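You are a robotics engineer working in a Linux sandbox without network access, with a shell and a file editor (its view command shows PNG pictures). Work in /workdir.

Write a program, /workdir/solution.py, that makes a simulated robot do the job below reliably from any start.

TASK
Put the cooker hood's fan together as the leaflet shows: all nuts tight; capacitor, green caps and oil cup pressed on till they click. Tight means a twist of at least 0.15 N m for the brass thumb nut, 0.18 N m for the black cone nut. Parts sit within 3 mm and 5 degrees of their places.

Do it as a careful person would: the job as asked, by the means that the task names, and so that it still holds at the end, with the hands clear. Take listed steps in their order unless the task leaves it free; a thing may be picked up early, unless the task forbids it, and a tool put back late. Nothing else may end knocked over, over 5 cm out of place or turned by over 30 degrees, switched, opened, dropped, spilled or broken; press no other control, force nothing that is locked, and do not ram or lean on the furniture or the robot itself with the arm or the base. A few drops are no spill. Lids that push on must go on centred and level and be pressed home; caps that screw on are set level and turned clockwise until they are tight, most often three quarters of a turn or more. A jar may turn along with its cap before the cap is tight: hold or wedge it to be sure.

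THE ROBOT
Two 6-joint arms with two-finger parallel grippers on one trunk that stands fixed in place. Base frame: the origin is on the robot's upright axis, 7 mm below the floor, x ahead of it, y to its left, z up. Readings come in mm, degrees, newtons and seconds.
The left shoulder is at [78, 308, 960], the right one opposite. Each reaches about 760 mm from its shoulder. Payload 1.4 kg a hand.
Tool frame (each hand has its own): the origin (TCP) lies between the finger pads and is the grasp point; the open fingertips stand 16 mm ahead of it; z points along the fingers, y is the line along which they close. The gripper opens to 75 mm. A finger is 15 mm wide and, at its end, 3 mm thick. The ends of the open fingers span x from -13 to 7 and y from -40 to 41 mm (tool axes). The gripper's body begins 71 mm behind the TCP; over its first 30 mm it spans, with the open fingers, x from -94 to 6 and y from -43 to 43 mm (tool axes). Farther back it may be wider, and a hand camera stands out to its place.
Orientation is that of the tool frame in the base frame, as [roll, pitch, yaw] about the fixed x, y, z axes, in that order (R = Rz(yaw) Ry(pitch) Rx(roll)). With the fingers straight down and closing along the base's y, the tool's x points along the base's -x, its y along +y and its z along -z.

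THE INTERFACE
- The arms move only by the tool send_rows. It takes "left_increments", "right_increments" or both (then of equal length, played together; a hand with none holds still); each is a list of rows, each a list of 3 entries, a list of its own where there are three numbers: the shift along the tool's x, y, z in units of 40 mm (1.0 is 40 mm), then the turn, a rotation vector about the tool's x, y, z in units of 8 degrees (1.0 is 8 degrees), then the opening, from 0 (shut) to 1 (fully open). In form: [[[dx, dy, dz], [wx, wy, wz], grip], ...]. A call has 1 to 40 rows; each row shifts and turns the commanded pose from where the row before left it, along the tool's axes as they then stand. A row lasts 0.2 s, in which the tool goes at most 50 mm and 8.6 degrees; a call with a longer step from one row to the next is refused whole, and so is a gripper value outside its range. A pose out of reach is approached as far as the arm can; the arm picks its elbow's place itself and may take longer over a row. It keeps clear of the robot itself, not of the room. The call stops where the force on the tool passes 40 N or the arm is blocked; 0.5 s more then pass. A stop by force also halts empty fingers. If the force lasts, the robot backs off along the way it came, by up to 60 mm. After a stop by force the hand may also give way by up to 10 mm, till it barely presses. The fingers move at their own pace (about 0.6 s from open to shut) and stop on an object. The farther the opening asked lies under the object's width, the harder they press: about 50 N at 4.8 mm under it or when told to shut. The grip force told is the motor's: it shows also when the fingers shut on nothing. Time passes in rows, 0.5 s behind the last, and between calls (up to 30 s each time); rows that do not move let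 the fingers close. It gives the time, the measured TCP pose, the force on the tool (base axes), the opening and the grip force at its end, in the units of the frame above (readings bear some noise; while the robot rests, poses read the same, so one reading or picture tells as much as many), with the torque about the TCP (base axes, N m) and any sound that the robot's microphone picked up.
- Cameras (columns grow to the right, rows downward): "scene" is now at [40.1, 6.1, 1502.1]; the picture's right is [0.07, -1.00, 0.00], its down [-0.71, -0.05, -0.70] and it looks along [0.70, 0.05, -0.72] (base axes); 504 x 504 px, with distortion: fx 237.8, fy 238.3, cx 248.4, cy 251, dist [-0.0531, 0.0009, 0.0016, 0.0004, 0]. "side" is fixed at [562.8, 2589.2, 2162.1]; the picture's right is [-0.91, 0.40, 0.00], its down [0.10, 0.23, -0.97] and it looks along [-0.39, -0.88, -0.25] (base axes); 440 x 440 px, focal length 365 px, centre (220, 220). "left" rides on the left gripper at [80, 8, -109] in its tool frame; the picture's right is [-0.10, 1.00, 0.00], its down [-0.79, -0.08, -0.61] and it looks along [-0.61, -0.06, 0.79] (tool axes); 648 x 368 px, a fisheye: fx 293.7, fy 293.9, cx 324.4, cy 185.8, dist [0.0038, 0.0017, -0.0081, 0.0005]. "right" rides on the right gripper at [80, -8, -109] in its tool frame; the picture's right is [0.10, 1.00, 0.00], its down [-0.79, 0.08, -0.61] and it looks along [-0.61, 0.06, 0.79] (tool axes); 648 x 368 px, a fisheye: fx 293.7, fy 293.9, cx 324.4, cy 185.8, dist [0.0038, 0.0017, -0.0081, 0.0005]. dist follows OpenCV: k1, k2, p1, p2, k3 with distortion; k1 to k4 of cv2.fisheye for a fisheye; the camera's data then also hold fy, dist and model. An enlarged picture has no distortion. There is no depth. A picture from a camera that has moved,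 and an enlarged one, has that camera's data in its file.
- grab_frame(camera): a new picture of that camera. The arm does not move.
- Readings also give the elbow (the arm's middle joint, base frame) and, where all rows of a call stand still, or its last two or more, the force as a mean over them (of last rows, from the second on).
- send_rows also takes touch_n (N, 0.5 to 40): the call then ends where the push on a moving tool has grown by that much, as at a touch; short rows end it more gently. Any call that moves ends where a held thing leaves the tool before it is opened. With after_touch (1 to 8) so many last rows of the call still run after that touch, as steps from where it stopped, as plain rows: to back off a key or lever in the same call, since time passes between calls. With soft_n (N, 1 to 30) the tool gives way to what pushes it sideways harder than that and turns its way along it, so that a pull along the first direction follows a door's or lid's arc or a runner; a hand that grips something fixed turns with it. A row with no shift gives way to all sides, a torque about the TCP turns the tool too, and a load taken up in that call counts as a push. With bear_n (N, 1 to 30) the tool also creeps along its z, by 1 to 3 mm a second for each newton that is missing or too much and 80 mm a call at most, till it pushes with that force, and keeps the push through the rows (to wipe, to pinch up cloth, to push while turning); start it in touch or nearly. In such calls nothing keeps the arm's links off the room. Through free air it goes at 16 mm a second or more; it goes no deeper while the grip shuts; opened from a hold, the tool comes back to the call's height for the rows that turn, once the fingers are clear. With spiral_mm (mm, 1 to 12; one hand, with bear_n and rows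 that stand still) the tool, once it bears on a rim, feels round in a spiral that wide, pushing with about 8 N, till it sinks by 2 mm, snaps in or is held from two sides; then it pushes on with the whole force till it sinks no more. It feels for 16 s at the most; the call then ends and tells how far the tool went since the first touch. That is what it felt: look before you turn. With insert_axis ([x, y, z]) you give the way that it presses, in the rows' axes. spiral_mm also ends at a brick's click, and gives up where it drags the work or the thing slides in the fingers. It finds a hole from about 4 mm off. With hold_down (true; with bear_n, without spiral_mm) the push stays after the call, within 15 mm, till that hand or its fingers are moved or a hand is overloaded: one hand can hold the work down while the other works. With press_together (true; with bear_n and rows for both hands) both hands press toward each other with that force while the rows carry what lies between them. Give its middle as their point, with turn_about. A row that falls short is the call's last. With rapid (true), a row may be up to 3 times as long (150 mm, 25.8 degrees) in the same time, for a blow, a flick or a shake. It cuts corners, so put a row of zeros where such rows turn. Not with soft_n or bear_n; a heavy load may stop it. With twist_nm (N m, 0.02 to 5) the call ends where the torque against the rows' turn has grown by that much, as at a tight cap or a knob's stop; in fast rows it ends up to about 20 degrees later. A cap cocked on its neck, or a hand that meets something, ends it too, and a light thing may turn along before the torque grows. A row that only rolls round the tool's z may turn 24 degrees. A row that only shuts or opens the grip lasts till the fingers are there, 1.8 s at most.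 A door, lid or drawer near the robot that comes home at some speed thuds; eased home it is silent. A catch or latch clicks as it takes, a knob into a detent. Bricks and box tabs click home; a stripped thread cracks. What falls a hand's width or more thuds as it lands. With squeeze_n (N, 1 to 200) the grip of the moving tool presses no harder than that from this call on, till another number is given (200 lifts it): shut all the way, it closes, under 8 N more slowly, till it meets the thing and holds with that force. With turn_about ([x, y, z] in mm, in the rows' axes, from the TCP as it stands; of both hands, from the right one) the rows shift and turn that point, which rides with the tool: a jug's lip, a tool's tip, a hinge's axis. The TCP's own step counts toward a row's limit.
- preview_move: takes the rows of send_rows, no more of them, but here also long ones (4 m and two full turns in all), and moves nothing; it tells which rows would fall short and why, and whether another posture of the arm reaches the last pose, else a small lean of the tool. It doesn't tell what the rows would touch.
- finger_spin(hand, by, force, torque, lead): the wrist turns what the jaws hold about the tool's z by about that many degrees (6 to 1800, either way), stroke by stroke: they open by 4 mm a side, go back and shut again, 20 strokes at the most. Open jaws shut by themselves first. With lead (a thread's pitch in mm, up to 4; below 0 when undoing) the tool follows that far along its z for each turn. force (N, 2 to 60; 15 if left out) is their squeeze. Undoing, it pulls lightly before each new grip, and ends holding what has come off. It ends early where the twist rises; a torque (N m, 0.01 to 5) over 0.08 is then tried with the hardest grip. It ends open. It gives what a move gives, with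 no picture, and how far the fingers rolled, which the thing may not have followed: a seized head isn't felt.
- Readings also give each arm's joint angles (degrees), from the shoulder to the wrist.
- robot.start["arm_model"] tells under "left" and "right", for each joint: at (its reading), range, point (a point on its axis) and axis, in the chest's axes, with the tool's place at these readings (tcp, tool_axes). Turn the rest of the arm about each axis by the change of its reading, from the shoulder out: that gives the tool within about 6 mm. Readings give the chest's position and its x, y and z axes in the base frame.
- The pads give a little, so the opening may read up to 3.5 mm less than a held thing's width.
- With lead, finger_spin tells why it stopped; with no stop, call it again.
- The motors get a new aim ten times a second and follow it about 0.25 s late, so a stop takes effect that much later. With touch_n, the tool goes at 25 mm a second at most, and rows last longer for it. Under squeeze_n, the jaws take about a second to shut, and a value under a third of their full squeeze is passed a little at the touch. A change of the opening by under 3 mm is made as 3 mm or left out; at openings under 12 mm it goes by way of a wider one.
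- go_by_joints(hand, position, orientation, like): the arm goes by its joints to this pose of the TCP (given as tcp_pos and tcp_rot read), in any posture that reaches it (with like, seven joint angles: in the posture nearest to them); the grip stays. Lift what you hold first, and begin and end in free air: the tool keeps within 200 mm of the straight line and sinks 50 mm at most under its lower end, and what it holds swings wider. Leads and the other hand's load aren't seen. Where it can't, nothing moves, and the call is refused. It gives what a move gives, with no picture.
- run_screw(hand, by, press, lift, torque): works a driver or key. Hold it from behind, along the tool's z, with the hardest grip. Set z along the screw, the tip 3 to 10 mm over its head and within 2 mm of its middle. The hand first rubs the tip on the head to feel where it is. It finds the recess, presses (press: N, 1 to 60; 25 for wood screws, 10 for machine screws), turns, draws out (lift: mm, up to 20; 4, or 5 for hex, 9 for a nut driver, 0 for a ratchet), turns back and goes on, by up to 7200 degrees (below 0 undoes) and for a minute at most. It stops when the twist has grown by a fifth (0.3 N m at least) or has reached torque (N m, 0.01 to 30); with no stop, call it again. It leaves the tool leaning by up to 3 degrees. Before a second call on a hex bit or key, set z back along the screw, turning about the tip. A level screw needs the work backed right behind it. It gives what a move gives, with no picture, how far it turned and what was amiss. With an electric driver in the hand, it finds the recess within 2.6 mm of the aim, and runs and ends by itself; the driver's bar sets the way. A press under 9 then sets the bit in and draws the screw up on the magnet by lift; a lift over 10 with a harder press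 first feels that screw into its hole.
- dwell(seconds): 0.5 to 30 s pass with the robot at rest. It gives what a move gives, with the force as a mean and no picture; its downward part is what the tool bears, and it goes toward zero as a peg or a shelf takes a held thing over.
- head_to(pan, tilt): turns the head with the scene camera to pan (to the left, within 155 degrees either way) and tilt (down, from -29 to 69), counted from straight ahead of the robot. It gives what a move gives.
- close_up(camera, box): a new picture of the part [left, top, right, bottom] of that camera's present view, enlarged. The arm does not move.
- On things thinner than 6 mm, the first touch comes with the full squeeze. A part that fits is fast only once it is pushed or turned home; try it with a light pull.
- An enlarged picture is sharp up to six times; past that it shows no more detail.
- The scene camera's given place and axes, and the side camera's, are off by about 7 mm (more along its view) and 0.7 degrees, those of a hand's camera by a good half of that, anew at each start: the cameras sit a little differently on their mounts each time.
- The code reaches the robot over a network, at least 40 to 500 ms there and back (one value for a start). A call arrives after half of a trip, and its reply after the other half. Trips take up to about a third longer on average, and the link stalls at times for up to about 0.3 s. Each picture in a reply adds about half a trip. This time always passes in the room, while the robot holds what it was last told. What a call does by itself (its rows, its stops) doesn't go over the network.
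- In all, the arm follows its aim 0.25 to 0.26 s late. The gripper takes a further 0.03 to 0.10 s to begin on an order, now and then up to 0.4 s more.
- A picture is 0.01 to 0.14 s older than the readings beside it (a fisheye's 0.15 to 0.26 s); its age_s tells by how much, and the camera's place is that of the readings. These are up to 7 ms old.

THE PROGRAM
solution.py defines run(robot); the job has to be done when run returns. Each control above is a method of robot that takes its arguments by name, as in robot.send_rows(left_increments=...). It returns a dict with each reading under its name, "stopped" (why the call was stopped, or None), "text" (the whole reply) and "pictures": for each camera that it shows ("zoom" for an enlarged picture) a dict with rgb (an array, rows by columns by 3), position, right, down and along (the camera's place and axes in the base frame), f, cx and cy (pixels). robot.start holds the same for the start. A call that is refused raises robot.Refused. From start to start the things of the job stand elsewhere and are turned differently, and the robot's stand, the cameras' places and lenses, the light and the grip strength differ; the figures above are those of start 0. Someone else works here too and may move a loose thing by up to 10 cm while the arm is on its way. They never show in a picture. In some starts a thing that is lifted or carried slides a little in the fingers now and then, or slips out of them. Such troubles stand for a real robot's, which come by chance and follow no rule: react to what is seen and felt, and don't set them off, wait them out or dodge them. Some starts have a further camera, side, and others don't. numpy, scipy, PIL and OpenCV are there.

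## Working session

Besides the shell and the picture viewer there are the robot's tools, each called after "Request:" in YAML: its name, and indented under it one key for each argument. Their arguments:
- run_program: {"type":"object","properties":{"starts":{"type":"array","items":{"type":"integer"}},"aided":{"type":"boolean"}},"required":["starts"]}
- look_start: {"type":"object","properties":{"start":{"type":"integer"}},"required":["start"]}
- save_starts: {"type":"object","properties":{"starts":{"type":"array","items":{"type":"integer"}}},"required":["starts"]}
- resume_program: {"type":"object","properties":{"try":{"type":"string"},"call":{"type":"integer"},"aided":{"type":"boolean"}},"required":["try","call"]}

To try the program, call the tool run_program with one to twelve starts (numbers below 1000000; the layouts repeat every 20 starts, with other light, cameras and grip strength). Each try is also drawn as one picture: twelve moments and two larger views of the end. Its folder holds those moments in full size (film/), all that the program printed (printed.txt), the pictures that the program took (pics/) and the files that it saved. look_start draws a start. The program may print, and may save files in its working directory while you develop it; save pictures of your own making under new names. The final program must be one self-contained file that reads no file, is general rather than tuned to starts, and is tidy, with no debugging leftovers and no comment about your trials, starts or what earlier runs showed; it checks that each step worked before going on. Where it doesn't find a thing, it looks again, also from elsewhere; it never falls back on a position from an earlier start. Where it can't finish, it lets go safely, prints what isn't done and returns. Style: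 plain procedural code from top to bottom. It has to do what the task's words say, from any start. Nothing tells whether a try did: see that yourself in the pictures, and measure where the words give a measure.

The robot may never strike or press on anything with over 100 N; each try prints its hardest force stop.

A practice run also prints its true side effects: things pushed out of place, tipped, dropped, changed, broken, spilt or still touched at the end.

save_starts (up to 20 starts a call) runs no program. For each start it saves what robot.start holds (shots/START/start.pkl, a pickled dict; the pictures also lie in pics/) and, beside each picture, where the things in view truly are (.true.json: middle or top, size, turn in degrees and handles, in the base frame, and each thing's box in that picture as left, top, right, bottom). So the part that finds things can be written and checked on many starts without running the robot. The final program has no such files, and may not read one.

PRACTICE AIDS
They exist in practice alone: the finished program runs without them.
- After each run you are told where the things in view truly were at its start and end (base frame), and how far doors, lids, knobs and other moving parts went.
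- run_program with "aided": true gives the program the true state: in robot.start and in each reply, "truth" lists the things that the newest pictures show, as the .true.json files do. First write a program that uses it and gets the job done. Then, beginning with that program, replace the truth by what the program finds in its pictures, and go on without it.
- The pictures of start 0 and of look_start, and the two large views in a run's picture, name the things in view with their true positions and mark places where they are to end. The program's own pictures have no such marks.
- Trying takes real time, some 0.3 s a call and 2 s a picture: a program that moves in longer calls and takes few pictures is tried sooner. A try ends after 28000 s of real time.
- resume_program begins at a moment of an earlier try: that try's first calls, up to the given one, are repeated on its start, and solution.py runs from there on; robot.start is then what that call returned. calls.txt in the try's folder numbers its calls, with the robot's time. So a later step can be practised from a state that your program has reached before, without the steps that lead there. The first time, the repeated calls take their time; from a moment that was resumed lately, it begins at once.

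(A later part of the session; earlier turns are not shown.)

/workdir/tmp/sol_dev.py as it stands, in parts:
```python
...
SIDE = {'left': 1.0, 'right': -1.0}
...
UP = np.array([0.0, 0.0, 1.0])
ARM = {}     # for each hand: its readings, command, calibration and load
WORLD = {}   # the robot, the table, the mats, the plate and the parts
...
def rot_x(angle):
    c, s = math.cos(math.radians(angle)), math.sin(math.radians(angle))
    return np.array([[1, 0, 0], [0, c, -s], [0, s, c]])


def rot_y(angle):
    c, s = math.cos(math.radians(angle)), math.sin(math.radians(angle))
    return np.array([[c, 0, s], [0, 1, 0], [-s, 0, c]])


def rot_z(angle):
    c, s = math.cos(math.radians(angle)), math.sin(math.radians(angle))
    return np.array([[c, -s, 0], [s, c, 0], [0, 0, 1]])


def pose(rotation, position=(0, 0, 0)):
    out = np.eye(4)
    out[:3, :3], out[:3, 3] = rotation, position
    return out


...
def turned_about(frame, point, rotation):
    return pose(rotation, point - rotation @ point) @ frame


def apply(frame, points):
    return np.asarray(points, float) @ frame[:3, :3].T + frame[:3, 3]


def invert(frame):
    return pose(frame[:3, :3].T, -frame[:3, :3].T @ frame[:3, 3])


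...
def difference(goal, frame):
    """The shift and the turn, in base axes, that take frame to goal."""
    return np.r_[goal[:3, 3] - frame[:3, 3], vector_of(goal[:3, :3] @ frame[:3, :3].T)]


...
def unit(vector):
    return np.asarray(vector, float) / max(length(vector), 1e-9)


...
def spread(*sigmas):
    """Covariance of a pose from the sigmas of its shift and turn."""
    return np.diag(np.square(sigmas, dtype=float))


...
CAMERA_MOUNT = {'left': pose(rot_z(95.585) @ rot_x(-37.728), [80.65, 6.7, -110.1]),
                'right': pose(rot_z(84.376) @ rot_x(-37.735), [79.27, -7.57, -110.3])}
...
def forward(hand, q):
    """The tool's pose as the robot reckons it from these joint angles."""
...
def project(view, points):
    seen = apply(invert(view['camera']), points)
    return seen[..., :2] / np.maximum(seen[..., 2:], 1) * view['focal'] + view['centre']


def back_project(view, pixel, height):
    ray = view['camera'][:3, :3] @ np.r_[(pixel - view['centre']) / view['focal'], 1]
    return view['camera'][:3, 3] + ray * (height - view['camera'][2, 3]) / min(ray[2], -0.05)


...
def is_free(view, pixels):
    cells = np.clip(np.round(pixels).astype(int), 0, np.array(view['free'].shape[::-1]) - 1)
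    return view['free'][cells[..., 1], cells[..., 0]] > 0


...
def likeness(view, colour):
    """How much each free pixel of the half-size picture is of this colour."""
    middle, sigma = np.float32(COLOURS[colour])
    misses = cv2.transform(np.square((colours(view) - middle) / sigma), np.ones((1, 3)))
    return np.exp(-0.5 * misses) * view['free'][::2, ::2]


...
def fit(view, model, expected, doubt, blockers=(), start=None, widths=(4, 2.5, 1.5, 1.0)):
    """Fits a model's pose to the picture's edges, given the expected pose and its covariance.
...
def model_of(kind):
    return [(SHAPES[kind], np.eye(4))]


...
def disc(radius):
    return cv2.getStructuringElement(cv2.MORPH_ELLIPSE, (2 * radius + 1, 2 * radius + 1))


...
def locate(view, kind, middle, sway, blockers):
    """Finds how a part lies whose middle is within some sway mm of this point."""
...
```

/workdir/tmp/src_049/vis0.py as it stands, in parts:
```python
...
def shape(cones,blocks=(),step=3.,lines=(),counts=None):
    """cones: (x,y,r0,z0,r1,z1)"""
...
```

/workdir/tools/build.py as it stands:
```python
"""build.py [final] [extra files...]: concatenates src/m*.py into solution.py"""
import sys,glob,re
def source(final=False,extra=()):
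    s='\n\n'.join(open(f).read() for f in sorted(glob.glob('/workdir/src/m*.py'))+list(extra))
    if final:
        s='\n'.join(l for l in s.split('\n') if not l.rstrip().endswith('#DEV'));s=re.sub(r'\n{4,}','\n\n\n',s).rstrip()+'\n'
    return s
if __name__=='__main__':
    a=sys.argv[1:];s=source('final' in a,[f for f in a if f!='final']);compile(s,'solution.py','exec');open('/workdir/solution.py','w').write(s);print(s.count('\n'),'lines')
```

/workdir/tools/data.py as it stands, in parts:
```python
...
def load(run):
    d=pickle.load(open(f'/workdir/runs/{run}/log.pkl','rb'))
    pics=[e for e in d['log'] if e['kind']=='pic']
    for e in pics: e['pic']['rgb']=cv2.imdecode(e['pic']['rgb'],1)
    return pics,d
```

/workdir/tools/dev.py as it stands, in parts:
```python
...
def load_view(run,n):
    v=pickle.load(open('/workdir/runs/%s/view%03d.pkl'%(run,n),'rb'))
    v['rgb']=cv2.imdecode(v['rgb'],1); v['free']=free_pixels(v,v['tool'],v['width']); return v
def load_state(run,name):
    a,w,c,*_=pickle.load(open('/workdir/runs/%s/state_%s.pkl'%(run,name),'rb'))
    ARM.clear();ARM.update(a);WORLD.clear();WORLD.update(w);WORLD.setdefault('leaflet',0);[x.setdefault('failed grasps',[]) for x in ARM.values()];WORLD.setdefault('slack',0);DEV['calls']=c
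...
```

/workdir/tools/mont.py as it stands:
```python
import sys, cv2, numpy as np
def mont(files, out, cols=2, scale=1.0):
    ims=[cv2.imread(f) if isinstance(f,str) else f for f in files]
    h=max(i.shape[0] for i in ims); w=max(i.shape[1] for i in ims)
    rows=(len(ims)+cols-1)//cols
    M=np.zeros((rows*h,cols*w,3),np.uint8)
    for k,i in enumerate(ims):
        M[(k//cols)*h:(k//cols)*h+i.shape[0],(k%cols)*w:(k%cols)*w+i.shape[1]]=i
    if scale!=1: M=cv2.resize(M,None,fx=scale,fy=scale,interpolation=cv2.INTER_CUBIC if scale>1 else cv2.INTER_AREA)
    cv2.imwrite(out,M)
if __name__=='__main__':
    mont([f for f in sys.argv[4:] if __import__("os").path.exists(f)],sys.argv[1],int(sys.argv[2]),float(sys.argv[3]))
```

```bash
cd /workdir; cat src/m2_shapes.py src/m4_paths.py
```

```text
# ------------------------------------------------------------------ shapes

def circle(radius, step):
    count = max(8, int(2 * math.pi * radius / step))
    angles = (np.arange(count) + 0.37) * 2 * math.pi / count
    return np.c_[np.cos(angles), np.sin(angles), np.zeros(count)]


def spaced(a, b, step):
    a, b = np.array(a, float), np.array(b, float)
    count = max(1, round(length(b - a) / step))
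    return a + ((np.arange(count) + 0.5) / count)[:, None] * (b - a)


def box_corners(box):
    return np.array(list(itertools.product(*zip(*box))))


def make_shape(lathes, blocks=(), step=1.0):
    """A solid of turned pieces (centre, profile of radius and height) and blocks (low, high, yaw).

    It holds its creases and walls, which cameras see, and a skin of points for the
    hands to keep clear of. A blunt crease shows only where it is part of the silhouette.
    """
    cones, creases, tangents, flanks, walls, skin = [], [], [], [], [], []
    for (x, y), profile in lathes:
        profile = np.array(profile, float)
        for i, (radius, z) in enumerate(profile):
            sides = np.diff(profile[max(i - 1, 0):i + 2], axis=0)
            if len(sides) < 2 or angle_between(*sides) > 35:
                sides = np.array([(1, 0), (-1, 0)])
            if radius and not (i and np.array_equal(profile[i], profile[0])):
                ring = circle(radius, min(step, radius / 2.5))
                creases.append(ring * radius + (x, y, z))
                tangents.append(np.cross(UP, ring) * 2 * math.pi * radius / len(ring))
                flanks.append(ring[:, None] * sides[:, 1:] - UP * sides[:, :1])
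            skin.append(circle(radius, step + 3) * radius + (x, y, z))
        for a, b in zip(profile, profile[1:]):
            cones.append((x, y, *a, *b))
            skin += [circle(r, 2 * step + 4) * r + (x, y, z) for r, z in spaced(a, b, 2 * step + 4)]
            if a[1] != b[1]:
                levels = spaced(a, b, step)
                walls += [(x, y, r, z, (b[0] - a[0]) / (b[1] - a[1]), abs(b[1] - a[1]) / len(levels))
                          for r, z in levels]
    blocks = [(np.array(low), np.array(high), rot_z(yaw)) for low, high, yaw in blocks]
    for low, high, turn in blocks:
        for a, b in itertools.combinations(box_corners((low, high)), 2):
            if np.count_nonzero(a - b) == 1:
                line = spaced(a, b, step) @ turn.T
                beside = line[:, None] + box_corners(0.05 * np.outer((-1, 1), a == b)) @ turn.T
                filled = np.any([((lo < beside @ r) & (beside @ r < hi)).all(axis=2) for lo, hi, r in blocks], axis=0)
                creases.append(line[filled.sum(axis=1) % 4 > 0])
                tangents.append(np.tile(turn @ (b - a) / len(line), (len(creases[-1]), 1)))
                flanks.append(np.tile((UP, -UP), (len(creases[-1]), 1, 1)))
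                skin.append(np.vstack([a, b, spaced(a, b, step + 3)]) @ turn.T)
    skin = np.vstack(skin)
    centre = np.array([0, 0, skin[:, 2].max() / 2])
    return {'cones': np.reshape(cones, (-1, 6)), 'walls': np.reshape(walls, (-1, 6)), 'blocks': blocks,
            'creases': np.vstack(creases), 'tangents': np.vstack(tangents), 'flanks': np.vstack(flanks),
            'skin': skin, 'centre': centre, 'height': skin[:, 2].max(), 'girth': np.hypot(*skin.T[:2]).max(),
            'size': np.linalg.norm(skin - centre, axis=1).max()}


def tube(inner, outer, bottom, top):
    return [(inner, bottom), (outer, bottom), (outer, top), (inner, top), (inner, bottom)]


AXIS = (0.0, 0.0)
STUD_ANGLES, POST_ANGLES = (90, 210, 330), (20, 160, 270)
STUDS = [tuple(62 * rot_z(angle)[:2, 0]) for angle in STUD_ANGLES]
POSTS = [tuple(100 * rot_z(angle)[:2, 0]) for angle in POST_ANGLES]
PLATE_SLAB = np.array([115.55, 110.6, 11.4])
MAT_HEIGHT = 10.0

SHAPES = {
    'plate': make_shape(
        [(post, [(4.95, 12), (4.95, 117.7), (2.9, 117.7), (2.9, 130.6), (2, 131.6), (0, 131.6)]) for post in POSTS]
        + [(stud, [(2.65, 12), (2.65, 36.6), (1.9, 37.6), (0, 37.6)]) for stud in STUDS],
        [((-115.55, -110.6, 4.8), PLATE_SLAB, 0),
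         ((69.4, -98.5, 12.6), (110, -94.45, 22.5), 0), ((69.4, -75.55, 12.6), (110, -71.5, 22.5), 0),
         ((69.4, -98.5, 12.6), (73.35, -71.5, 22.5), 0), ((106.05, -98.5, 12.6), (110, -71.5, 22.5), 0)], 3.5),
    'capacitor': make_shape([], [((-16, -9, 0), (16, 9, 34), 0)], 1.5),
    'rubber mount': make_shape([(AXIS, tube(3.5, 10, 0, 12))]),
    'motor': make_shape(
        [(AXIS, [(0, 0), (26, 0), (26, 31), (4, 31), (4, 65), (3, 65), (3, 72), (2, 73), (0, 73)])]
        + [(stud, tube(3.8, 11, 0, 4)) for stud in STUDS],
        [((15, -9, 0), (56, 9, 4), angle) for angle in STUD_ANGLES], 2),
    'thumb nut': make_shape(
        [(AXIS, [(3.35, 0), (7, 0), (7, 7), (11.1, 7), (11.1, 17.3), (10.6, 18), (3.35, 18), (3.35, 0)])]),
    'spacer': make_shape([(AXIS, tube(4.4, 9, 0, 12))]),
    'impeller': make_shape(
        [(AXIS, [(4.4, 0), (64, 0), (64, 3), (12, 3), (12, 18), (4.4, 18), (4.4, 0)]),
         (AXIS, [(64, 3), (64, 42), (54, 42)])], step=2.5),
    'cone nut': make_shape(
        [(AXIS, [(0, 14), (4, 14), (4, 0), (13.95, 0.3), (13.95, 14.6), (10.1, 24.3), (2.3, 30), (0, 30)])]),
    'housing': make_shape(
        [(AXIS, [(78, 104), (78, 0), (81, 0), (81, 108), (53, 108), (53, 122), (50, 122), (50, 105)])]
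        + [(post, tube(3.9, 11.1, 105, 108)) for post in POSTS],
        [((-27.9, 75, 61), (27.9, 114.3, 104.4), 0)]
        + [((80, -9, 105.2), (93, 9, 107.4), angle) for angle in POST_ANGLES], 3),
    'green cap': make_shape([(AXIS, [(0, 12), (3.4, 12), (3.4, 0), (8, 0), (8, 16), (6, 18), (0, 18)])]),
    'grease guard': make_shape(
        [(AXIS, [(47.5, 0), (48.5, 8.5), (55, 8.5), (55, 11.5), (44.8, 11.5), (24.5, 23.9), (24.5, 27.5),
                 (17.9, 27.5), (17.9, 40.9), (17.5, 42), (0, 42)])], step=2.5),
    'oil cup': make_shape(
        [(AXIS, [(0, 26), (18.5, 26), (18.5, 0), (23, 0), (23, 26), (20, 29), (0, 29)])], step=1.5),
}
# ------------------------------------------------------------ keeping clear

# The gripper's body, its motor and wrist, the camera's stalk and the camera.
HAND_BOXES = np.array([[(-96, -45, -103), (8, 45, -66)], [(-79, -35, -215), (-9, 35, -101)],
                       [(-12, -15, -128), (80, 15, -112)],
                       [(78, -23, -139), (98, 23, -100)], [(69, -23, -129), (107, 23, -109)]], float)
FINGER_DEPTHS = np.array([0, 3, 8, 14, 27.6, 56, 66, 73, 87])           # back from the tip
FINGER_THICKNESS = np.array([2.3, 3, 3.9, 4.9, 7.3, 19.4, 23.6, 27, 27])
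FINGER_BACK = np.array([-6.3, -8.4, -11.8, -16, -25.3, -45, -59, -93, -93])
FINGER_TIP = 16.0
HOME = np.array([-25.0, -15, 100, 75, 90, 0])
PATH_EFFORTS = ((22, 0), (8, 0), (8, 50), (4, 80), (1, 120))      # margins, and numbers of random postures
BODY_CORNERS = np.vstack([box_corners(box) for box in HAND_BOXES])
FINGER_CORNERS = np.array([(x, y, FINGER_TIP - depth)
                           for depth, thickness, back in zip(FINGER_DEPTHS, FINGER_THICKNESS, FINGER_BACK)
                           for x in (7, 0, back) for y in (0, thickness)])


def finger_corners(width, side):
    return (FINGER_CORNERS + (0, width / 2, 0)) * (1, side, 1)


def gap_to_hand(points, width):
    """Least distance from the hand to points given in the tool's frame."""
    points = points[(np.abs(points - (5, 0, -100)) < (130, 95, 145)).all(axis=1)]
    if not len(points):
        return 25.0
    x, out, depth = points[:, 0], np.abs(points[:, 1]) - width / 2, FINGER_TIP - points[:, 2]
    fingers = np.max([-depth, x - 7, (np.interp(depth, FINGER_DEPTHS, FINGER_BACK) - x) * 0.82, -out,
                      out - np.interp(depth, FINGER_DEPTHS, FINGER_THICKNESS), depth - 87], axis=0)
    boxes = np.maximum(HAND_BOXES[:, :1] - points, points - HAND_BOXES[:, 1:]).max(axis=2)
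    return min(fingers.min(), boxes.min())


def gap_to_wrist(hand, tool, points):
    """Least distance from the wrist's link and from its motor, which stands out away from the shoulder."""
    wrist = apply(tool, -WRIST_TO_TCP)
    slew = rot_z(heading(wrist - shoulder(hand)))
    x, _, z = -tool[:3, 2] @ slew
    out, aside, up = ((points[points[:, 2] > wrist[2] - 120] - wrist) @ slew @ rot_y(heading((z, x)))).T
    link = np.maximum(np.hypot(out, aside) - 38, np.abs(up - 52) - 53)
    motor = np.maximum(np.hypot(aside, up) - 33, np.abs(out - 28) - 64)
    return np.minimum(link, motor).min(initial=99)


def gap_to_robot(points):
    """Least distance to the room that the robot keeps free round its crossbar and its shoulders."""
    x, y, z = points[:, 0], np.abs(points[:, 1]) - 300, points[:, 2]
    crossbar = np.sqrt((x + 30) ** 2 + np.maximum(y - 120, 0) ** 2 + (z - 830) ** 2).min() - 213
    return min(crossbar, np.sqrt((x - 60) ** 2 + y ** 2 + (z - 920) ** 2).min() - 110)


def slabs():
    """The low things that lie on the table, each as its pose and its far top corner."""
    return WORLD['mats'] + [(WORLD['plate']['pose'], PLATE_SLAB)]


def gap_to_ground(points):
    """Least distance to table, mats and plate; from above, 2 mm closer counts as the same."""
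    gap = points[:, 2].min() - WORLD['table'] + 2
    for frame, corner in slabs():
        local = apply(invert(frame), points)
        beside = (np.abs(local[:, :2]) - corner[:2]).max(axis=1)
        gap = min(gap, np.maximum(beside, local[:, 2] - corner[2] + 2).min())
    return gap


def pose_of(thing):
    """A fitted part rides with the plate."""
    return WORLD['plate']['pose'] @ thing['seat'] if 'seat' in thing else thing['pose']


def middle_of(thing):
    return apply(pose_of(thing), SHAPES[thing['kind']]['centre'])


def reach_to(hand, thing):
    return length((middle_of(thing) - shoulder(hand))[:2])


def things(*but):
    """All known things that no hand holds."""
    left_out = [id(thing) for thing in but] + [id(arm['part']) for arm in ARM.values()]
    return [thing for thing in [WORLD['plate']] + WORLD['parts'] if id(thing) not in left_out]


def obstacles(*but, near=None):
    skins = [apply(pose_of(thing), SHAPES[thing['kind']]['skin']) for thing in things(*but)]
    points = np.vstack(skins + [WORLD['walls']])
    return points if near is None else points[np.linalg.norm(points - near, axis=1) < 270]


def clearance(hand, tool, width, points, load=None):
    """Least distance of the hand, and of its load (shape and hold), from everything."""
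    local = apply(invert(tool), points)
    corners = apply(tool, np.vstack([BODY_CORNERS, finger_corners(width, 1), finger_corners(width, -1)]))
    gap = min(gap_to_hand(local, width), gap_to_wrist(hand, tool, points), gap_to_ground(corners), gap_to_robot(corners))
    if load:
        shape, hold = load
        x, y, z = apply(invert(hold), local).T
        around = np.max([np.hypot(x, y) - shape['girth'], -z, z - shape['height']], axis=0)
        gap = min(gap, around.min(initial=99), gap_to_ground(apply(tool @ hold, shape['skin'][::5])))
    return gap


def load_of(hand):
    part = ARM[hand]['part']
    return part and (SHAPES[part['kind']], ARM[hand]['hold'])


def stepping_stones(hand, q):
    """Postures above and nearer than q, through which a path may go."""
    tool = tool_at(hand, q)
    outward = rot_z(-SIDE[hand] * q[0])
    stones = [np.r_[q[0], -5, 85, 60, 90, q[5] / 2], np.r_[q[0], HOME[1:]]]
    for rise, back in ((30, 0), (70, 0), (120, 0), (50, 60), (130, 60), (200, 40), (200, 130)):
        for pitch in (0, 8, 16, 28, 45):
            leaning = turned_about(tool, tool[:3, 3], rotation_of(-pitch * outward[:, 1]))
            stone = joints_for(hand, shifted(leaning, rise * UP - back * outward[:, 0]), 2)
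            if stone is not None:
                stones.append(stone)
                break
    return stones


def find_path(hand, goal, margin, scatter):
    """The shortest clear way over stepping stones and so many random postures, as joint-space corners, or None."""
    arm = ARM[hand]
    points, load, width = obstacles(), load_of(hand), max(arm['width'], arm['opening'])
    nodes = [arm['q'], goal] + stepping_stones(hand, arm['q']) + stepping_stones(hand, goal)
    for end, size in itertools.product(nodes[:2], np.linspace(10, 90, scatter)):
        step = WORLD['random'].normal((0, 0, 1, 0, 0, 0), (0.6, 0.6, 0.5, 0.3, 0.3, 0.4)) * size
        q = joints_for(hand, shifted(tool_at(hand, end) @ pose(rotation_of(step[3:])), step[:3]))
        if q is not None and clearance(hand, tool_at(hand, q), width, points, load) > margin:
            nodes.append(q)
    frames = [tool_at(hand, q) for q in nodes]
    ends = [(frame[:3, 3], clearance(hand, frame, width, points, load) - 1) for frame in frames[:2]]

    def span(i, j):
        step = difference(frames[i], frames[j])
        return length(step[:3]) + 2 * length(step[3:])

    def is_clear(i, j):
        for q in np.linspace(nodes[i], nodes[j], 2 + int(span(i, j) / 14))[1:]:
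            tool = tool_at(hand, q)
            needed = min([margin] + [gap + 0.2 * length(tool[:3, 3] - end) for end, gap in ends])
            if clearance(hand, tool, width, points, load) < needed:
                return False
        return True

    queue, reached = [(0.0, 0.0, [0])], set()
    while queue:
        _, cost, route = heapq.heappop(queue)
        here = route[-1]
        if here in reached or (here and not is_clear(route[-2], here)):
            continue
        if here == 1:
            return [nodes[i] for i in route]
        reached.add(here)
        for there in set(range(len(nodes))) - reached:
            total = cost + span(here, there) + 20
            heapq.heappush(queue, (total + span(there, 1), total, route + [there]))
    return None


def travel(hand, goal):
    """Takes an arm to these joint angles, clear of all known things and of the other arm; tells whether it got there."""
    if goal is None or not (goal is HOME or go_home(OTHER[hand])):
        return False
    for _ in range(2):
        corners = next(filter(None, (find_path(hand, goal, *effort) for effort in PATH_EFFORTS)), None)
        if not corners:
            note('NO PATH', hand, ARM[hand]['q'], goal)  #DEV
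            return False
        if follow(hand, paced(hand, corners, 40)) and is_near(hand, tool_at(hand, goal), 20):
            return True
        note('BUMP', hand, difference(tool_at(hand, goal), tool_now(hand)))  #DEV
        dropped = ARM[hand]['part'] and not is_holding(hand)
        WORLD['surprise'] = tool_now(hand)[:3, 3]
        glide(hand, shifted(tool_now(hand), (8, 0, 35)))
        if dropped or goal is not HOME:
            break
    return False


def go_home(hand):
    return np.abs(ARM[hand]['q'] - HOME).max() < 10 or travel(hand, HOME)


def park():
    return all([go_home(hand) for hand in SIDE])
```

```bash
cd /workdir/tools; cat > u70.py <<'E'
from dev import *
import pickle
for s in range(20):
    st=pickle.load(open('../shots/%d/start.pkl'%s,'rb'))
    out=[]
    for hand in SIDE:
        p=st['pictures'][hand]
        cam=pose(np.array([p['right'],p['down'],p['along']]).T,p['position'])
        r,pi,y=st[hand+'_tcp_rot']
        tool=pose(rot_z(y)@rot_y(pi)@rot_x(r),st[hand+'_tcp_pos'])
        m=np.linalg.inv(tool)@cam
        out.append(difference(m,CAMERA_MOUNT[hand]))
    print(s,*out)
E
python3 u70.py; ls ../runs | tail -14
```

```text
0 [ 0.01 -0.33 -0.18 -0.01  0.05 -0.06] [ 0.04 -0.38  0.15  0.02  0.09 -0.03]
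1 [ 2.69  0.16  1.65 -0.12 -0.04 -0.01] [-0.29  0.1   0.08 -0.01 -0.01  0.04]
2 [-0.2  -0.2   0.17  0.01  0.13  0.  ] [-0.14 -0.09 -0.06 -0.01  0.13 -0.02]
3 [ 0.17  0.04  0.07 -0.01 -0.02 -0.03] [-0.22  0.41 -0.34  0.   -0.05 -0.03]
4 [ 0.64  0.1   0.28 -0.01  0.    0.03] [ 0.04 -0.07 -0.04 -0.06 -0.02  0.02]
5 [ 0.14  0.33 -0.15 -0.14 -0.09 -0.03] [ 0.39 -0.06 -0.31 -0.11 -0.07 -0.03]
6 [-0.02  0.05 -0.16  0.06  0.03  0.01] [-0.09  0.07 -0.14  0.06 -0.01 -0.  ]
7 [ 0.17  0.   -0.1   0.06 -0.03 -0.06] [ 0.09 -0.06  0.08  0.01 -0.04 -0.11]
8 [-0.04 -0.31 -0.15  0.01 -0.04  0.08] [ 0.27 -0.16 -0.08 -0.02 -0.07  0.09]
9 [-0.06 -0.25 -0.14  0.02 -0.11  0.01] [ 0.15  0.01  0.14  0.03 -0.11 -0.01]
10 [-0.35  0.11  0.23  0.01 -0.01 -0.05] [-0.24 -0.01  0.02  0.02  0.05 -0.07]
11 [ 0.08 -0.01 -0.12  0.07  0.08  0.02] [ 0.02 -0.08  0.23 -0.02  0.05  0.05]
12 [-0.13  0.07  0.22 -0.02  0.03 -0.02] [-0.15  0.02  0.24  0.02  0.04 -0.05]
13 [ 0.04  0.35 -0.22  0.03  0.01  0.08] [ 0.13  0.1  -0.12 -0.03  0.01  0.03]
14 [ 0.07  0.1  -0.06  0.04  0.02  0.02] [0.14 0.08 0.08 0.02 0.06 0.  ]
15 [ 0.19 -0.11 -0.09 -0.03  0.06 -0.02] [ 0.01  0.02  0.05 -0.06  0.09 -0.02]
16 [ 0.06 -0.11  0.08  0.   -0.07 -0.01] [ 0.01 -0.16 -0.04 -0.07 -0.08  0.01]
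17 [ 0.17  0.06 -0.18 -0.05 -0.04  0.15] [-0.16  0.17  0.12 -0.08 -0.07  0.13]
18 [-0.44 -0.28  0.39 -0.    0.02 -0.  ] [-0.06  0.1  -0.01  0.    0.03 -0.01]
19 [ 0.1   0.26  0.14  0.07  0.01 -0.1 ] [-0.01  0.1   0.2   0.03  0.03  0.01]
048_start179
049_start181
049_start182
049_start185
049_start188
049_start189
049_start190
049_start191
049_start192
049_start193
049_start194
049_start196
049_start197
050_start189
```

```bash
cd /workdir; cat tmp/x.py; cat runs/050_start189/log.txt | head -30; cat runs/050_start189/printed.txt | head -30
```

```text
def run(robot):
    def show_(r):
        q=np.array(r['left_joint angles']);print(r['clock'],q,r['left_tcp_pos'],r['left_tcp_rot'],forward('left',np.delete(q,2))[:3,3].round(1))
    def pic():
        r=robot.close_up(camera='left',box=[270,130,378,238]);p=r['pictures']['zoom']
        f=pose(np.array([p['right'],p['down'],p['along']]).T,p['position'])@invert(CAMERA_MOUNT['left'])
        print('pic',inverse('left',f).round(2),f[:3,3].round(1),[k for k in r if 'left' in k])
    show_(robot.start);pic()
    show_(robot.dwell(seconds=0.5));pic()
    show_(robot.send_rows(left_increments=[[[0,0,0],[0,0,0],0]]));pic()
    for k in range(2):
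        show_(robot.send_rows(left_increments=[[[0.25,0,0],[0,0.3,0],0],[[-.25,0,0],[0,-0.3,0],0]]));pic();pic();show_(robot.dwell(seconds=0.5))
519.8 [26.1 54.1  0.  65.2 44.2 89.5 -1.3] [511.3, 77.6, 804.3] [-179.8, 16.5, 152.5] [511.5  78.3 804.3]
pic [26.21 55.02 63.91 44.5  89.47 -1.28] [513.9  75.9 802.5] []
521.0 [26.1 54.1  0.  65.2 44.2 89.5 -1.3] [511.4, 77.7, 804.3] [-179.8, 16.6, 152.5] [511.5  78.3 804.3]
pic [26.21 55.02 63.91 44.5  89.47 -1.28] [513.9  75.9 802.5] []
522.0 [26.1 54.1  0.  65.2 44.2 89.5 -1.3] [511.4, 77.7, 804.3] [-179.8, 16.6, 152.5] [511.5  78.3 804.3]
pic [26.21 55.02 63.91 44.5  89.47 -1.28] [513.9  75.9 802.5] []
523.1 [26.2 54.1  0.  65.2 44.2 89.5 -1.3] [511.2, 77.5, 804.3] [-179.9, 16.5, 152.5] [511.1  77.5 804.3]
pic [26.24 55.03 63.89 44.52 89.49 -1.27] [513.7  75.7 802.5] []
pic [26.24 55.03 63.89 44.51 89.49 -1.27] [513.7  75.7 802.5] []
524.5 [26.2 54.1  0.  65.2 44.2 89.5 -1.3] [511.3, 77.5, 804.3] [-179.9, 16.5, 152.5] [511.1  77.5 804.3]
525.5 [26.1 54.1  0.  65.2 44.3 89.5 -1.3] [510.5, 78.0, 804.1] [-179.8, 16.3, 152.5] [511.1  78.5 804.3]
pic [26.23 54.95 64.1  44.59 89.49 -1.26] [512.7  76.4 802.1] []
pic [26.23 54.95 64.11 44.58 89.49 -1.26] [512.7  76.4 802.1] []
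526.9 [26.1 54.1  0.  65.2 44.3 89.5 -1.3] [510.5, 78.0, 804.1] [-179.8, 16.3, 152.5] [511.1  78.5 804.3]cat: runs/050_start189/log.txt: No such file or directory
```

Request:
save_starts:
  starts: [189,188,190,193,194,197]

```text
shots/189: start.pkl, pics/000_scene.true.json, pics/000_right.true.json, pics/000_left.true.json, pics/000_side.true.json
shots/188: start.pkl, pics/000_scene.true.json, pics/000_right.true.json, pics/000_left.true.json, pics/000_side.true.json
shots/190: start.pkl, pics/000_scene.true.json, pics/000_right.true.json, pics/000_left.true.json, pics/000_side.true.json
shots/193: start.pkl, pics/000_scene.true.json, pics/000_right.true.json, pics/000_left.true.json, pics/000_side.true.json
shots/194: start.pkl, pics/000_scene.true.json, pics/000_right.true.json, pics/000_left.true.json, pics/000_side.true.json
shots/197: start.pkl, pics/000_scene.true.json, pics/000_right.true.json, pics/000_left.true.json, pics/000_side.true.json
```

```bash
cd /workdir/tools; sed -i 's/for s in range(20):/for s in [1,4,189,188,190,193,194,197]:/' u70.py; cat >> u70.py <<'E'
    if s in(1,189):
        print(st['left_joint angles'],st['left_tcp_pos'],st['left_tcp_rot'],forward('left',np.delete(st['left_joint angles'],2))[:3,3], {k:v for k,v in st['pictures']['left'].items() if k!='rgb'})
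E
python3 u70.py
```

```text
1 [ 2.69  0.16  1.65 -0.12 -0.04 -0.01] [-0.29  0.1   0.08 -0.01 -0.01  0.04]
[-22.8, 6.9, 0.0, 100.4, 73.5, 89.8, -22.1] [293.3, 415.5, 966.7] [-179.5, -0.7, -179.3] [292.9  415.23 966.75] {'position': array([ 211.2,  422.3, 1076.1]), 'right': array([ 0.08,  1.  , -0.01]), 'down': array([ 0.8 , -0.06,  0.6 ]), 'along': array([ 0.6 , -0.06, -0.8 ]), 'f': 293.7, 'cx': 324.4, 'cy': 185.8, 'fy': 293.9, 'dist': array([ 0.  ,  0.  , -0.01,  0.  ]), 'model': 'fisheye', 'age_s': 0.182}
4 [ 0.64  0.1   0.28 -0.01  0.    0.03] [ 0.04 -0.07 -0.04 -0.06 -0.02  0.02]
189 [-2.28 -0.08  2.9  -0.04 -0.01  0.13] [-0.02 -0.28  0.03 -0.04  0.02  0.11]
[-26.9, 6.6, 0.0, 90.1, 84.5, 89.6, -26.0] [280.5, 431.8, 1014.0] [-179.1, -0.9, -179.1] [ 280.19  432.03 1013.71] {'position': array([ 203.7,  438.9, 1122.3]), 'right': array([ 0.08,  1.  , -0.02]), 'down': array([ 0.8 , -0.06,  0.6 ]), 'along': array([ 0.6 , -0.06, -0.8 ]), 'f': 293.7, 'cx': 324.4, 'cy': 185.8, 'fy': 293.9, 'dist': array([ 0.  ,  0.  , -0.01,  0.  ]), 'model': 'fisheye', 'age_s': 0.182}
188 [ 0.01 -0.27 -0.1   0.05  0.01  0.  ] [ 0.04 -0.07 -0.02  0.03 -0.02 -0.03]
190 [-0.04  0.01 -0.17  0.02  0.08 -0.01] [-0.26 -0.12 -0.04 -0.01  0.07 -0.06]
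193 [ 0.06 -0.12  0.06 -0.06  0.03  0.01] [-0.11  0.23 -0.31 -0.06  0.09 -0.04]
194 [ 0.2  -0.22 -0.17  0.03 -0.02  0.02] [ 0.   -0.09  0.16  0.07  0.05 -0.02]
197 [ 0.07 -0.17  0.11  0.05  0.04 -0.12] [ 0.03 -0.07 -0.03  0.08 -0.05 -0.01]
```

```bash
cd /workdir; awk '$2>=440 && $2<=470' runs/049_start190/log.txt | cut -c1-260; sed -n 452,464p runs/049_start190/calls.txt | cut -c1-300
```

```text
 737  440 PULLED [1.42 0.57 2.08] [ 1.6  0.4 -2.6]
 741  444 assembly 163 0.64 [ 0.21 -0.07  1.25  0.12  0.19  0.14]
 741  445 assembly 164 0.62 [ 0.06 -0.15 -0.11 -0.   -0.05 -0.06]
 741  445 SEAT thumb nut 164 0.56 [-0.41 61.89 34.44] 1.01
 741  445 STROKE right 21 496 424
 753  448 assembly 165 0.68 [ 0.22 -0.4   0.88 -0.13  0.03 -0.25]
 753  449 assembly 166 0.65 [ 0.06 -0.14 -0.18 -0.05  0.1   0.01]
 753  449 SEAT thumb nut 166 0.6 [ 0.03 61.92 34.64] 0.92
 756  451 assembly 167 0.63 [ 0.3   0.35 -0.03 -0.09  0.07 -0.18]
 756  451 SEAT thumb nut 167 0.57 [-0.09 62.05 34.41] 0.84
 758  452 nudge [ 0.   -0.12  0.   -0.24 -0.01  0.  ] [ 0.08 -0.18  0.65 -0.84  0.04 -0.04]
 759  453 nudge [ 0.   -0.26  0.   -0.01  0.18  0.  ] [ 0.01 -0.02 -0.05  0.08  0.   -0.  ]
 760  454 nudge [ 0.   -0.22  0.   -0.04  0.21  0.  ] [-0.09 -0.06 -0.   -0.03  0.1   0.  ]
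 764  455 TURN 0 34.41 21.6 9 [0.02] 
 772  457 TURN 1 34.23 20.4 9 [0.02] 
 778  459 REPLY right ['stops so far: 1, the hardest at 85 N', 'stopped in row 4 (right hand): the force on the tool passed its limit at 85 N (the readings are from after the stop); the commanded pose is now the measured one']
 779  460 nudge [0.   0.34 0.   0.17 0.38 0.  ] [-0.19 -0.09 -1.1  -0.81  0.58  0.06]
 781  461 REPLY right ['stops so far: 1, the hardest at 85 N']
 785  462 REPLY right ['stops so far: 1, the hardest at 85 N']
 785  462 TURN 2 34.05 21.6 9 [0.03] 
 789  463 REPLY right ['stops so far: 1, the hardest at 85 N']
 789  464 assembly 168 0.56 [ 2.76  2.   -0.97 -0.05  0.28  0.06]
 789  464 SEAT thumb nut 168 0.52 [ 0.29 61.73 33.75] 1.76
 791  465 REPLY right ['stops so far: 1, the hardest at 85 N']
 796  466 REPLY right ['stops so far: 1, the hardest at 85 N']
 796  466 TURN 3 33.75 20.4 9 [0.02] 
 800  467 REPLY right ['stops so far: 1, the hardest at 85 N']
 804  468 REPLY right ['stops so far: 1, the hardest at 85 N']
 804  468 TURN 4 33.57 21.6 9 [0.04] 
 808  469 REPLY right ['stops so far: 1, the hardest at 85 N']
 810  470 REPLY right ['stops so far: 1, the hardest at 85 N']
 810  470 nudge [ 0.    0.4   0.    0.48 -0.01  0.  ] [ 0.05  1.26  0.01  0.69  0.01 -0.04]
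452 757.6 s send_rows
453 758.8 s send_rows
454 759.9 s send_rows
455 764.0 s send_rows
456 768.1 s send_rows
457 772.3 s send_rows
458 776.4 s send_rows
459 778.1 s send_rows
460 779.1 s go_by_joints
461 780.8 s send_rows
462 785.0 s send_rows
463 789.2 s send_rows
464 789.4 s close_up
```

```bash
cd /workdir/tools; cat dev.py | head -40; cat > u71.py <<'E'
from dev import *
import glob,pickle,os,re
S=[]
for r in sorted(glob.glob('../runs/049_*')+glob.glob('../runs/048_*')):
    run=os.path.basename(r)
    for k in range(17):
        try: load_state(run,str(k))
        except Exception as e: continue
        for h in SIDE: S.append(ARM[h]['stiction'].copy())
        if '190' in run and k in(3,4,5): print(k,ARM['right']['stiction'])
S=np.array(S)
for p in (5,25,50,75,95,100): print(p,np.percentile(S,p,axis=0).ravel())
N=[]
for r in sorted(glob.glob('../runs/049_*')+glob.glob('../runs/048_*')):
    for l in open(r+'/log.txt'):
        if ' nudge ' in l:
            v=[float(x) for x in re.findall(r'-?\d+\.\d*',l)]
            if len(v)==12:N.append(v)
N=np.array(N);print(len(N))
for j in (1,3,4):
    for s in (1,-1):
        m=s*N[:,j]>0.04
        o=s*(N[m,6+j]-N[m,j])
        print(j,s,m.sum(),np.percentile(o,[1,5,25,50,75,95,99,99.9,100]))
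E
python3 u71.py
```

```text
"""from dev import *  -> all of the program's modules + helpers to load runs"""
import sys,os,glob,pickle,json
sys.path.insert(0,'/workdir/tools')
from build import source
from mont import mont
open('/workdir/tmp/sol_dev.py','w').write(source())
exec(compile(source(),'/workdir/tmp/sol_dev.py','exec'),globals())
DEV['save']=False; DEV['log']=sys.stdout
def load_view(run,n):
    v=pickle.load(open('/workdir/runs/%s/view%03d.pkl'%(run,n),'rb'))
    v['rgb']=cv2.imdecode(v['rgb'],1); v['free']=free_pixels(v,v['tool'],v['width']); return v
def load_state(run,name):
    a,w,c,*_=pickle.load(open('/workdir/runs/%s/state_%s.pkl'%(run,name),'rb'))
    ARM.clear();ARM.update(a);WORLD.clear();WORLD.update(w);WORLD.setdefault('leaflet',0);[x.setdefault('failed grasps',[]) for x in ARM.values()];WORLD.setdefault('slack',0);DEV['calls']=c
def recalibrated(v):
    v['tool']=tool_at(v['hand'],v['q']);v['camera']=v['tool']@camera_mount(v['hand'],ARM[v['hand']]['calibration']);v['free']=free_pixels(v,v['tool'],v['width']);return v
NAMES={'fan back plate':'plate','fan motor':'motor','rubber mount':'rubber mount','white shaft spacer':'spacer','fan impeller':'impeller','fan housing':'housing','grease guard':'grease guard','brass thumb nut':'thumb nut','black cone nut':'cone nut','green push cap':'green cap','black capacitor':'capacitor','brown oil cup':'oil cup'}
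def truth(s):
    """true things of start s in the program's own frame: kind, centre, tilt, size"""
    L={}
    for f in glob.glob('/workdir/shots/%d/pics/*.true.json'%s):
        for t in json.load(open(f))['things']:L[t['name'],tuple(t['centre'])]=t
    p=[t for t in L.values() if t['name']=='fan back plate'][0]
    G=WORLD['plate']['pose']@invert(pose(rot_z(p['yaw']),[*p['centre'][:2],p['foot_top_z'][0]]))
    return [(NAMES.get(t['name'],t['name']),apply(G,t['centre']),t['tilt'],t['size']) for t in L.values()]
3 [[0.5  0.64 0.5  1.08 0.48 0.3 ]
 [0.5  2.   0.5  0.29 0.52 0.49]]
4 [[0.5  0.85 0.5  0.83 0.55 0.08]
 [0.5  2.   0.5  0.77 0.37 0.31]]
5 [[0.5  1.03 0.5  0.86 0.38 0.08]
 [0.5  0.81 0.5  0.5  0.6  0.31]]
5 [ 0.5   0.5   0.5  -0.09  0.24 -0.02  0.5   0.35  0.5  -0.13  0.29  0.05]
25 [0.5  0.7  0.5  0.39 0.43 0.23 0.5  0.5  0.5  0.23 0.5  0.21]
50 [0.5  0.92 0.5  0.54 0.59 0.41 0.5  0.7  0.5  0.44 0.65 0.4 ]
75 [0.5  1.15 0.5  0.76 0.77 0.5  0.5  0.9  0.5  0.6  0.81 0.5 ]
95 [0.5  1.57 0.5  1.12 0.94 0.54 0.5  1.4  0.5  1.05 1.19 0.51]
100 [0.5  1.88 0.5  2.   1.23 0.68 0.5  2.   0.5  1.96 1.89 0.65]
6132
1 1 1517 [-0.45 -0.3  -0.15 -0.06  0.12  0.53  0.96  1.35  1.48]
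1 -1 1646 [-0.5  -0.32 -0.16 -0.06  0.1   0.54  1.16  1.79  2.1 ]
3 1 2307 [-0.52 -0.3  -0.11 -0.02  0.11  0.39  0.68  1.04  1.44]
3 -1 2810 [-0.62 -0.36 -0.13 -0.03  0.12  0.47  0.79  1.2   1.49]
4 1 2651 [-0.52 -0.24 -0.08 -0.01  0.07  0.22  0.43  0.72  1.18]
4 -1 2627 [-0.34 -0.2  -0.08  0.    0.07  0.21  0.41  0.76  0.86]
```

```bash
cd /workdir; for r in runs/045_* runs/048_* runs/049_*; do grep -h "stopped in row" $r/log.txt | sed -e 's/.*stopped in row/row/' -e 's/(the readings.*//' | cut -c1-90 | sed "s|^|$(basename $r) |"; done | awk '{print}' | head -50
```

```text
045_start147 row 17 (left hand): the held thing left the tool; the commanded pose is now the measured o
045_start148 row 7 (left hand): the held thing left the tool; the commanded pose is now the measured on
045_start151 row 14 (left hand): the held thing left the tool; the commanded pose is now the measured o
045_start151 row 9 (right hand): the force on the tool passed its limit at 42 N 
045_start152 row 4 (left hand): the force on the tool passed its limit at 40 N 
045_start153 row 18 (right hand): the held thing left the tool; the commanded pose is now the measured 
045_start155 row 13 (left hand): the held thing left the tool; the commanded pose is now the measured o
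045_start156 row 15 (left hand): the held thing left the tool; the commanded pose is now the measured o
045_start157 row 4 (right hand): the force on the tool passed its limit at 40 N 
045_start157 row 11 (left hand): the held thing left the tool; the commanded pose is now the measured o
048_start173 row 5 (left hand): the held thing left the tool; the commanded pose is now the measured on
048_start173 row 4 (left hand): the arm was blocked; the commanded pose is now the measured one']
048_start173 row 8 (left hand): the arm was blocked (forearm on something outside); the commanded pose 
048_start173 row 17 (left hand): the arm was blocked (forearm on something outside); the commanded pose
048_start176 row 11 (left hand): the held thing left the tool; the commanded pose is now the measured o
049_start188 row 26 (right hand): the held thing left the tool; the commanded pose is now the measured 
049_start189 row 10 (left hand): the held thing left the tool; the commanded pose is now the measured o
049_start190 row 4 (right hand): the force on the tool passed its limit at 85 N 
049_start192 row 6 (left hand): the held thing left the tool; the commanded pose is now the measured on
049_start193 row 3 (left hand): the held thing left the tool; the commanded pose is now the measured on
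049_start197 row 15 (right hand): the held thing left the tool; the commanded pose is now the measured 
049_start197 row 15 (right hand): the held thing left the tool; the commanded pose is now the measured 
```

```bash
cd /workdir; grep -n "inspect\|PICK\|sight part\|closed\|load 20\|SET DOWN" runs/049_start188/log.txt | awk '{ if ($0 ~ / (19[0-9]|20[0-9]|21[0-2]) /) print }' | cut -c1-200; cd runs/049_start188; python3 ../../tools/mont.py /tmp/m.jpg 4 0.6 v204.jpg v205.jpg v206.jpg v207.jpg && echo ok
```

```text
531:1258  645 inspect thumb nut left 195 0.55 0.32 [-1.15  3.19  1.81]
534:1265  647 sight part 196 0.55 [-0.75 -0.29  0.87  0.16 -0.93  1.31]
538:1270  652 sight part 197 0.13 [ 0.14  0.99  0.37 -0.01 -0.11  1.98]
539:1278  655 inspect housing left 198 0.71 0.36 [ 0.77 -0.17  0.2 ]
540:1284  657 inspect thumb nut left 199 0.68 89.06 [7.29 1.58 1.19]
543:1288  659 sight part 200 0.59 [ 0.81 -0.45 -0.93 -0.15  0.17 -0.69]
547:1295  665 sight part 201 0.59 [-0.18  0.47  0.22 -0.22  0.21  0.46]
550:1296  667 load 202 0.65 [-0.14  0.02  0.04 -0.66  0.18 -0.91]
552:1302  670 load 203 0.64 [-0.02 -0.06  0.11 -0.23  0.04 -0.31]
556:1314  677 inspect thumb nut left 204 0.62 89.95 [-1.48  6.9  -0.88]
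559:1320  679 sight part 205 0.54 [ 0.95 -2.35  0.72 -0.28 -0.04 -0.47]
563:1326  684 sight part 206 0.51 [-0.25 -0.66 -0.21  0.2   0.03  0.48]
566:1327  686 load 207 0.47 [ 0.35  0.01  0.05  0.12 -0.16 -0.18]
570:1335  690 load 209 0.47 [ 0.15 -0.17 -0.22  0.11  0.11 -0.16]
ok
```

View /tmp/m.jpg

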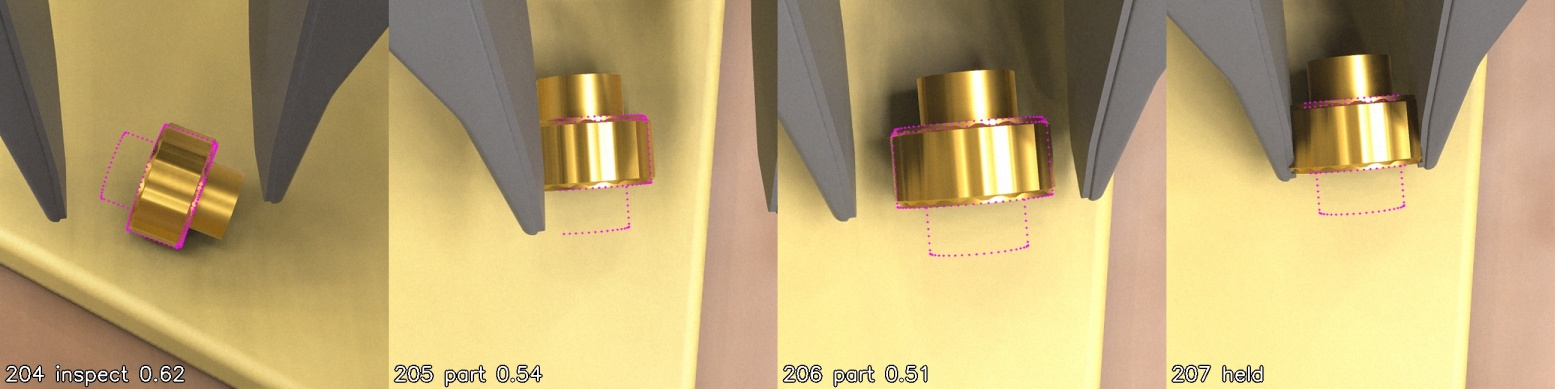

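```bash
cd /workdir/tools; grep -n "PICK\|SET DOWN" ../runs/049_start188/log.txt | sed -n 8,16p; cat > u72.py <<'E'
from dev import *
run='049_start188'
load_state(run,'6')
for n in (199,204,205,206):
    v=load_view(run,n)
    mid=back_project(v,v['centre'] if 0 else np.array(v['rgb'].shape[1::-1])/2,WORLD['table']+21)
    ys,xs=np.nonzero(likeness(v,'brass')>0.5); mid=back_project(v,2*np.array([np.median(xs),np.median(ys)]),WORLD['table']+21)
    for off in ((0,0,0),(0,-7,0),(0,7,0)):
        f=locate(v,'thumb nut',mid+off,5,[])
        fr=f['pose']@turned_about(np.eye(4),12.5*UP,rot_x(180))
        g=fit(v,model_of('thumb nut'),fr,f['doubt']+spread(1,1,1,3,3,3),[],fr,(3.5,2.5,1.7,1.2,1))
        print(n,round(f['score'],2),round(f['support']),f['pose'][:3,2],'|',round(g['score'],2),round(g['support']))
E
python3 u72.py
```

```text
168: 397  221 PICK left rubber mount (0, 12, 0) [356.31 350.27 737.95]
213: 444  258 PICK left rubber mount (15, 12, 0) [416.22 451.95 748.6 ]
266: 501  305 PICK left rubber mount (0, 30, 0) [641.56 325.79 748.43]
305: 546  340 PICK left motor (270, 18, 0) [409.99 -78.59 747.79]
365: 651  406 PICK left thumb nut (45, 12, 0) [404.7  640.66 750.79]
455: 946  524 PICK left thumb nut (330, 12, 0) [417.22 505.94 749.8 ]
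533:1258  645 PICK left thumb nut (135, 6, 0) [419.48 558.4  749.8 ]
542:1284  657 PICK left thumb nut (180, 126, 0) [419.61 553.24 760.7 ]
551:1299  668 SET DOWN left [422.7  431.55 758.35] 90.0
199 0.68 649 [0.7  0.71 0.02] | 0.51 381
199 0.68 649 [0.7  0.71 0.02] | 0.51 380
199 0.68 648 [0.7  0.71 0.02] | 0.51 379
204 0.62 467 [ 0.12 -0.99  0.  ] | 0.66 482
204 0.69 514 [-0.12  0.99  0.  ] | 0.62 465
204 0.62 467 [ 0.12 -0.99  0.  ] | 0.66 484
205 0.68 327 [-0.1   0.99 -0.  ] | 0.52 206
205 0.68 327 [-0.1   0.99 -0.  ] | 0.53 209
205 0.68 327 [-0.1   0.99 -0.  ] | 0.52 208
206 0.52 360 [ 0.12 -0.99  0.  ] | 0.68 589
206 0.52 361 [ 0.12 -0.99 -0.  ] | 0.68 588
206 0.51 359 [ 0.12 -0.99  0.  ] | 0.68 590
```

```bash
cd /workdir/tools; cat > u73.py <<'E'
from dev import *
import re
ims=[]
for r in sorted(glob.glob('../runs/049_*')+glob.glob('../runs/048_*')+glob.glob('../runs/045_*')):
    run=os.path.basename(r)
    try: load_state(run,'plate')
    except: continue
    for l in open(r+'/log.txt'):
        m=re.search(r'inspect capacitor \w+ (\d+) (\S+) (\S+)',l)
        if not m or float(m[3])>30: continue
        v=load_view(run,int(m[1]))
        c=np.array(v['rgb'].shape[1::-1])/2
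        f=max((locate(v,'capacitor',back_project(v,c,WORLD['table']+h),5,[]) for h in (27,)),key=lambda f:f['support'])
        frame=f['pose']
        slant=unit(apply(invert(frame),v['camera'][:3,3])-17*UP)[1]
        x, z = np.meshgrid(*[np.arange(-14.5, 14.6, 0.25)] * 2)
        pixels = project(v, apply(frame, np.dstack([x, np.full(x.shape, 9 * np.sign(slant)), z + 17])))
        image = cv2.remap(v['rgb'].mean(axis=2), pixels.astype(np.float32), None, cv2.INTER_LINEAR)
        ink0 = cv2.morphologyEx(cv2.GaussianBlur(image, (0, 0), 1.5), cv2.MORPH_TOPHAT, disc(9))
        ink = ink0 > 0.5 * np.percentile(ink0, 97)
        off=np.array([x[ink].mean(), z[ink].mean()])
        print(run,m[1],round(f['score'],2),'slant %.2f'%slant,off,'ink %.0f free %.2f'%(np.percentile(ink0,97),is_free(v,pixels).mean()))
        ims.append(np.uint8(image[::-1]))
while len(ims)%12: ims.append(ims[0]*0)
cv2.imwrite('/tmp/m.png',np.vstack([np.hstack(ims[i:i+12]) for i in range(0,len(ims),12)]))
E
python3 u73.py
```

```text
045_start142 62 0.87 slant -0.17 [0.7  4.36] ink 58 free 1.00
045_start146 52 0.85 slant 0.44 [0.14 3.61] ink 123 free 1.00
045_start147 52 0.83 slant -0.27 [0.48 4.5 ] ink 96 free 1.00
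045_start148 57 0.81 slant 0.40 [0.11 3.89] ink 138 free 0.87
045_start148 62 0.85 slant 0.26 [-0.2   4.24] ink 107 free 1.00
045_start148 88 0.86 slant 0.50 [-0.03  3.76] ink 128 free 1.00
045_start151 47 0.27 slant 0.93 [-11.44  -0.32] ink 5 free 1.00
045_start151 62 0.9 slant 0.69 [0.43 3.83] ink 165 free 1.00
045_start152 62 0.85 slant 0.33 [0.62 3.93] ink 118 free 0.97
045_start153 57 0.83 slant 0.19 [-1.46  3.99] ink 47 free 1.00
045_start155 57 0.89 slant 0.63 [0.09 3.93] ink 132 free 1.00
045_start156 52 0.89 slant -0.10 [-1.09  1.96] ink 23 free 1.00
045_start157 58 0.83 slant 0.38 [0.04 3.59] ink 134 free 1.00
045_start158 79 0.87 slant -0.01 [1.78 0.57] ink 10 free 0.29
048_start160 52 0.89 slant -0.16 [1.42 3.96] ink 47 free 1.00
048_start163 52 0.89 slant 0.06 [ 1.9  -0.96] ink 23 free 1.00
048_start164 57 0.93 slant -0.03 [0.61 4.05] ink 5 free 1.00
048_start166 52 0.77 slant 0.53 [0.82 3.85] ink 148 free 0.89
048_start167 52 0.84 slant -0.19 [0.54 4.14] ink 52 free 1.00
048_start171 122 0.88 slant 0.51 [0.45 3.73] ink 149 free 1.00
048_start173 57 0.93 slant -0.02 [ 7.51 -1.09] ink 10 free 1.00
048_start174 52 0.9 slant 0.53 [0.15 3.98] ink 115 free 1.00
048_start175 57 0.85 slant 0.35 [0.61 3.5 ] ink 117 free 1.00
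048_start176 52 0.92 slant -0.03 [-4.81  4.45] ink 2 free 1.00
048_start179 52 0.81 slant 0.64 [0.71 3.76] ink 100 free 1.00
049_start181 52 0.87 slant 0.37 [0.23 3.61] ink 88 free 1.00
049_start182 63 0.85 slant -0.20 [0.84 4.72] ink 75 free 1.00
049_start185 57 0.89 slant -0.08 [-0.6   0.21] ink 9 free 1.00
049_start188 58 0.85 slant -0.25 [-0.16  3.9 ] ink 69 free 1.00
049_start188 63 0.82 slant 0.10 [0.95 3.95] ink 43 free 1.00
049_start189 64 0.87 slant 0.13 [-0.    3.88] ink 22 free 1.00
049_start190 57 0.81 slant -0.26 [-0.17  4.2 ] ink 97 free 1.00
049_start191 92 0.81 slant 0.46 [0.89 3.67] ink 149 free 0.99
049_start192 57 0.9 slant -0.19 [-0.19  3.63] ink 37 free 1.00
049_start193 57 0.84 slant -0.34 [-0.24  4.16] ink 88 free 1.00
049_start194 52 0.58 slant 0.57 [-2.9   2.53] ink 101 free 1.00
049_start194 102 0.75 slant -0.19 [4.01 1.25] ink 74 free 1.00
049_start194 154 0.86 slant -0.07 [-2.82  2.63] ink 15 free 1.00
049_start196 58 0.85 slant 0.56 [0.13 4.21] ink 148 free 1.00
049_start196 63 0.87 slant -0.07 [1.11 0.64] ink 11 free 1.00
049_start197 52 0.88 slant 0.26 [-0.49  4.14] ink 78 free 0.74
```

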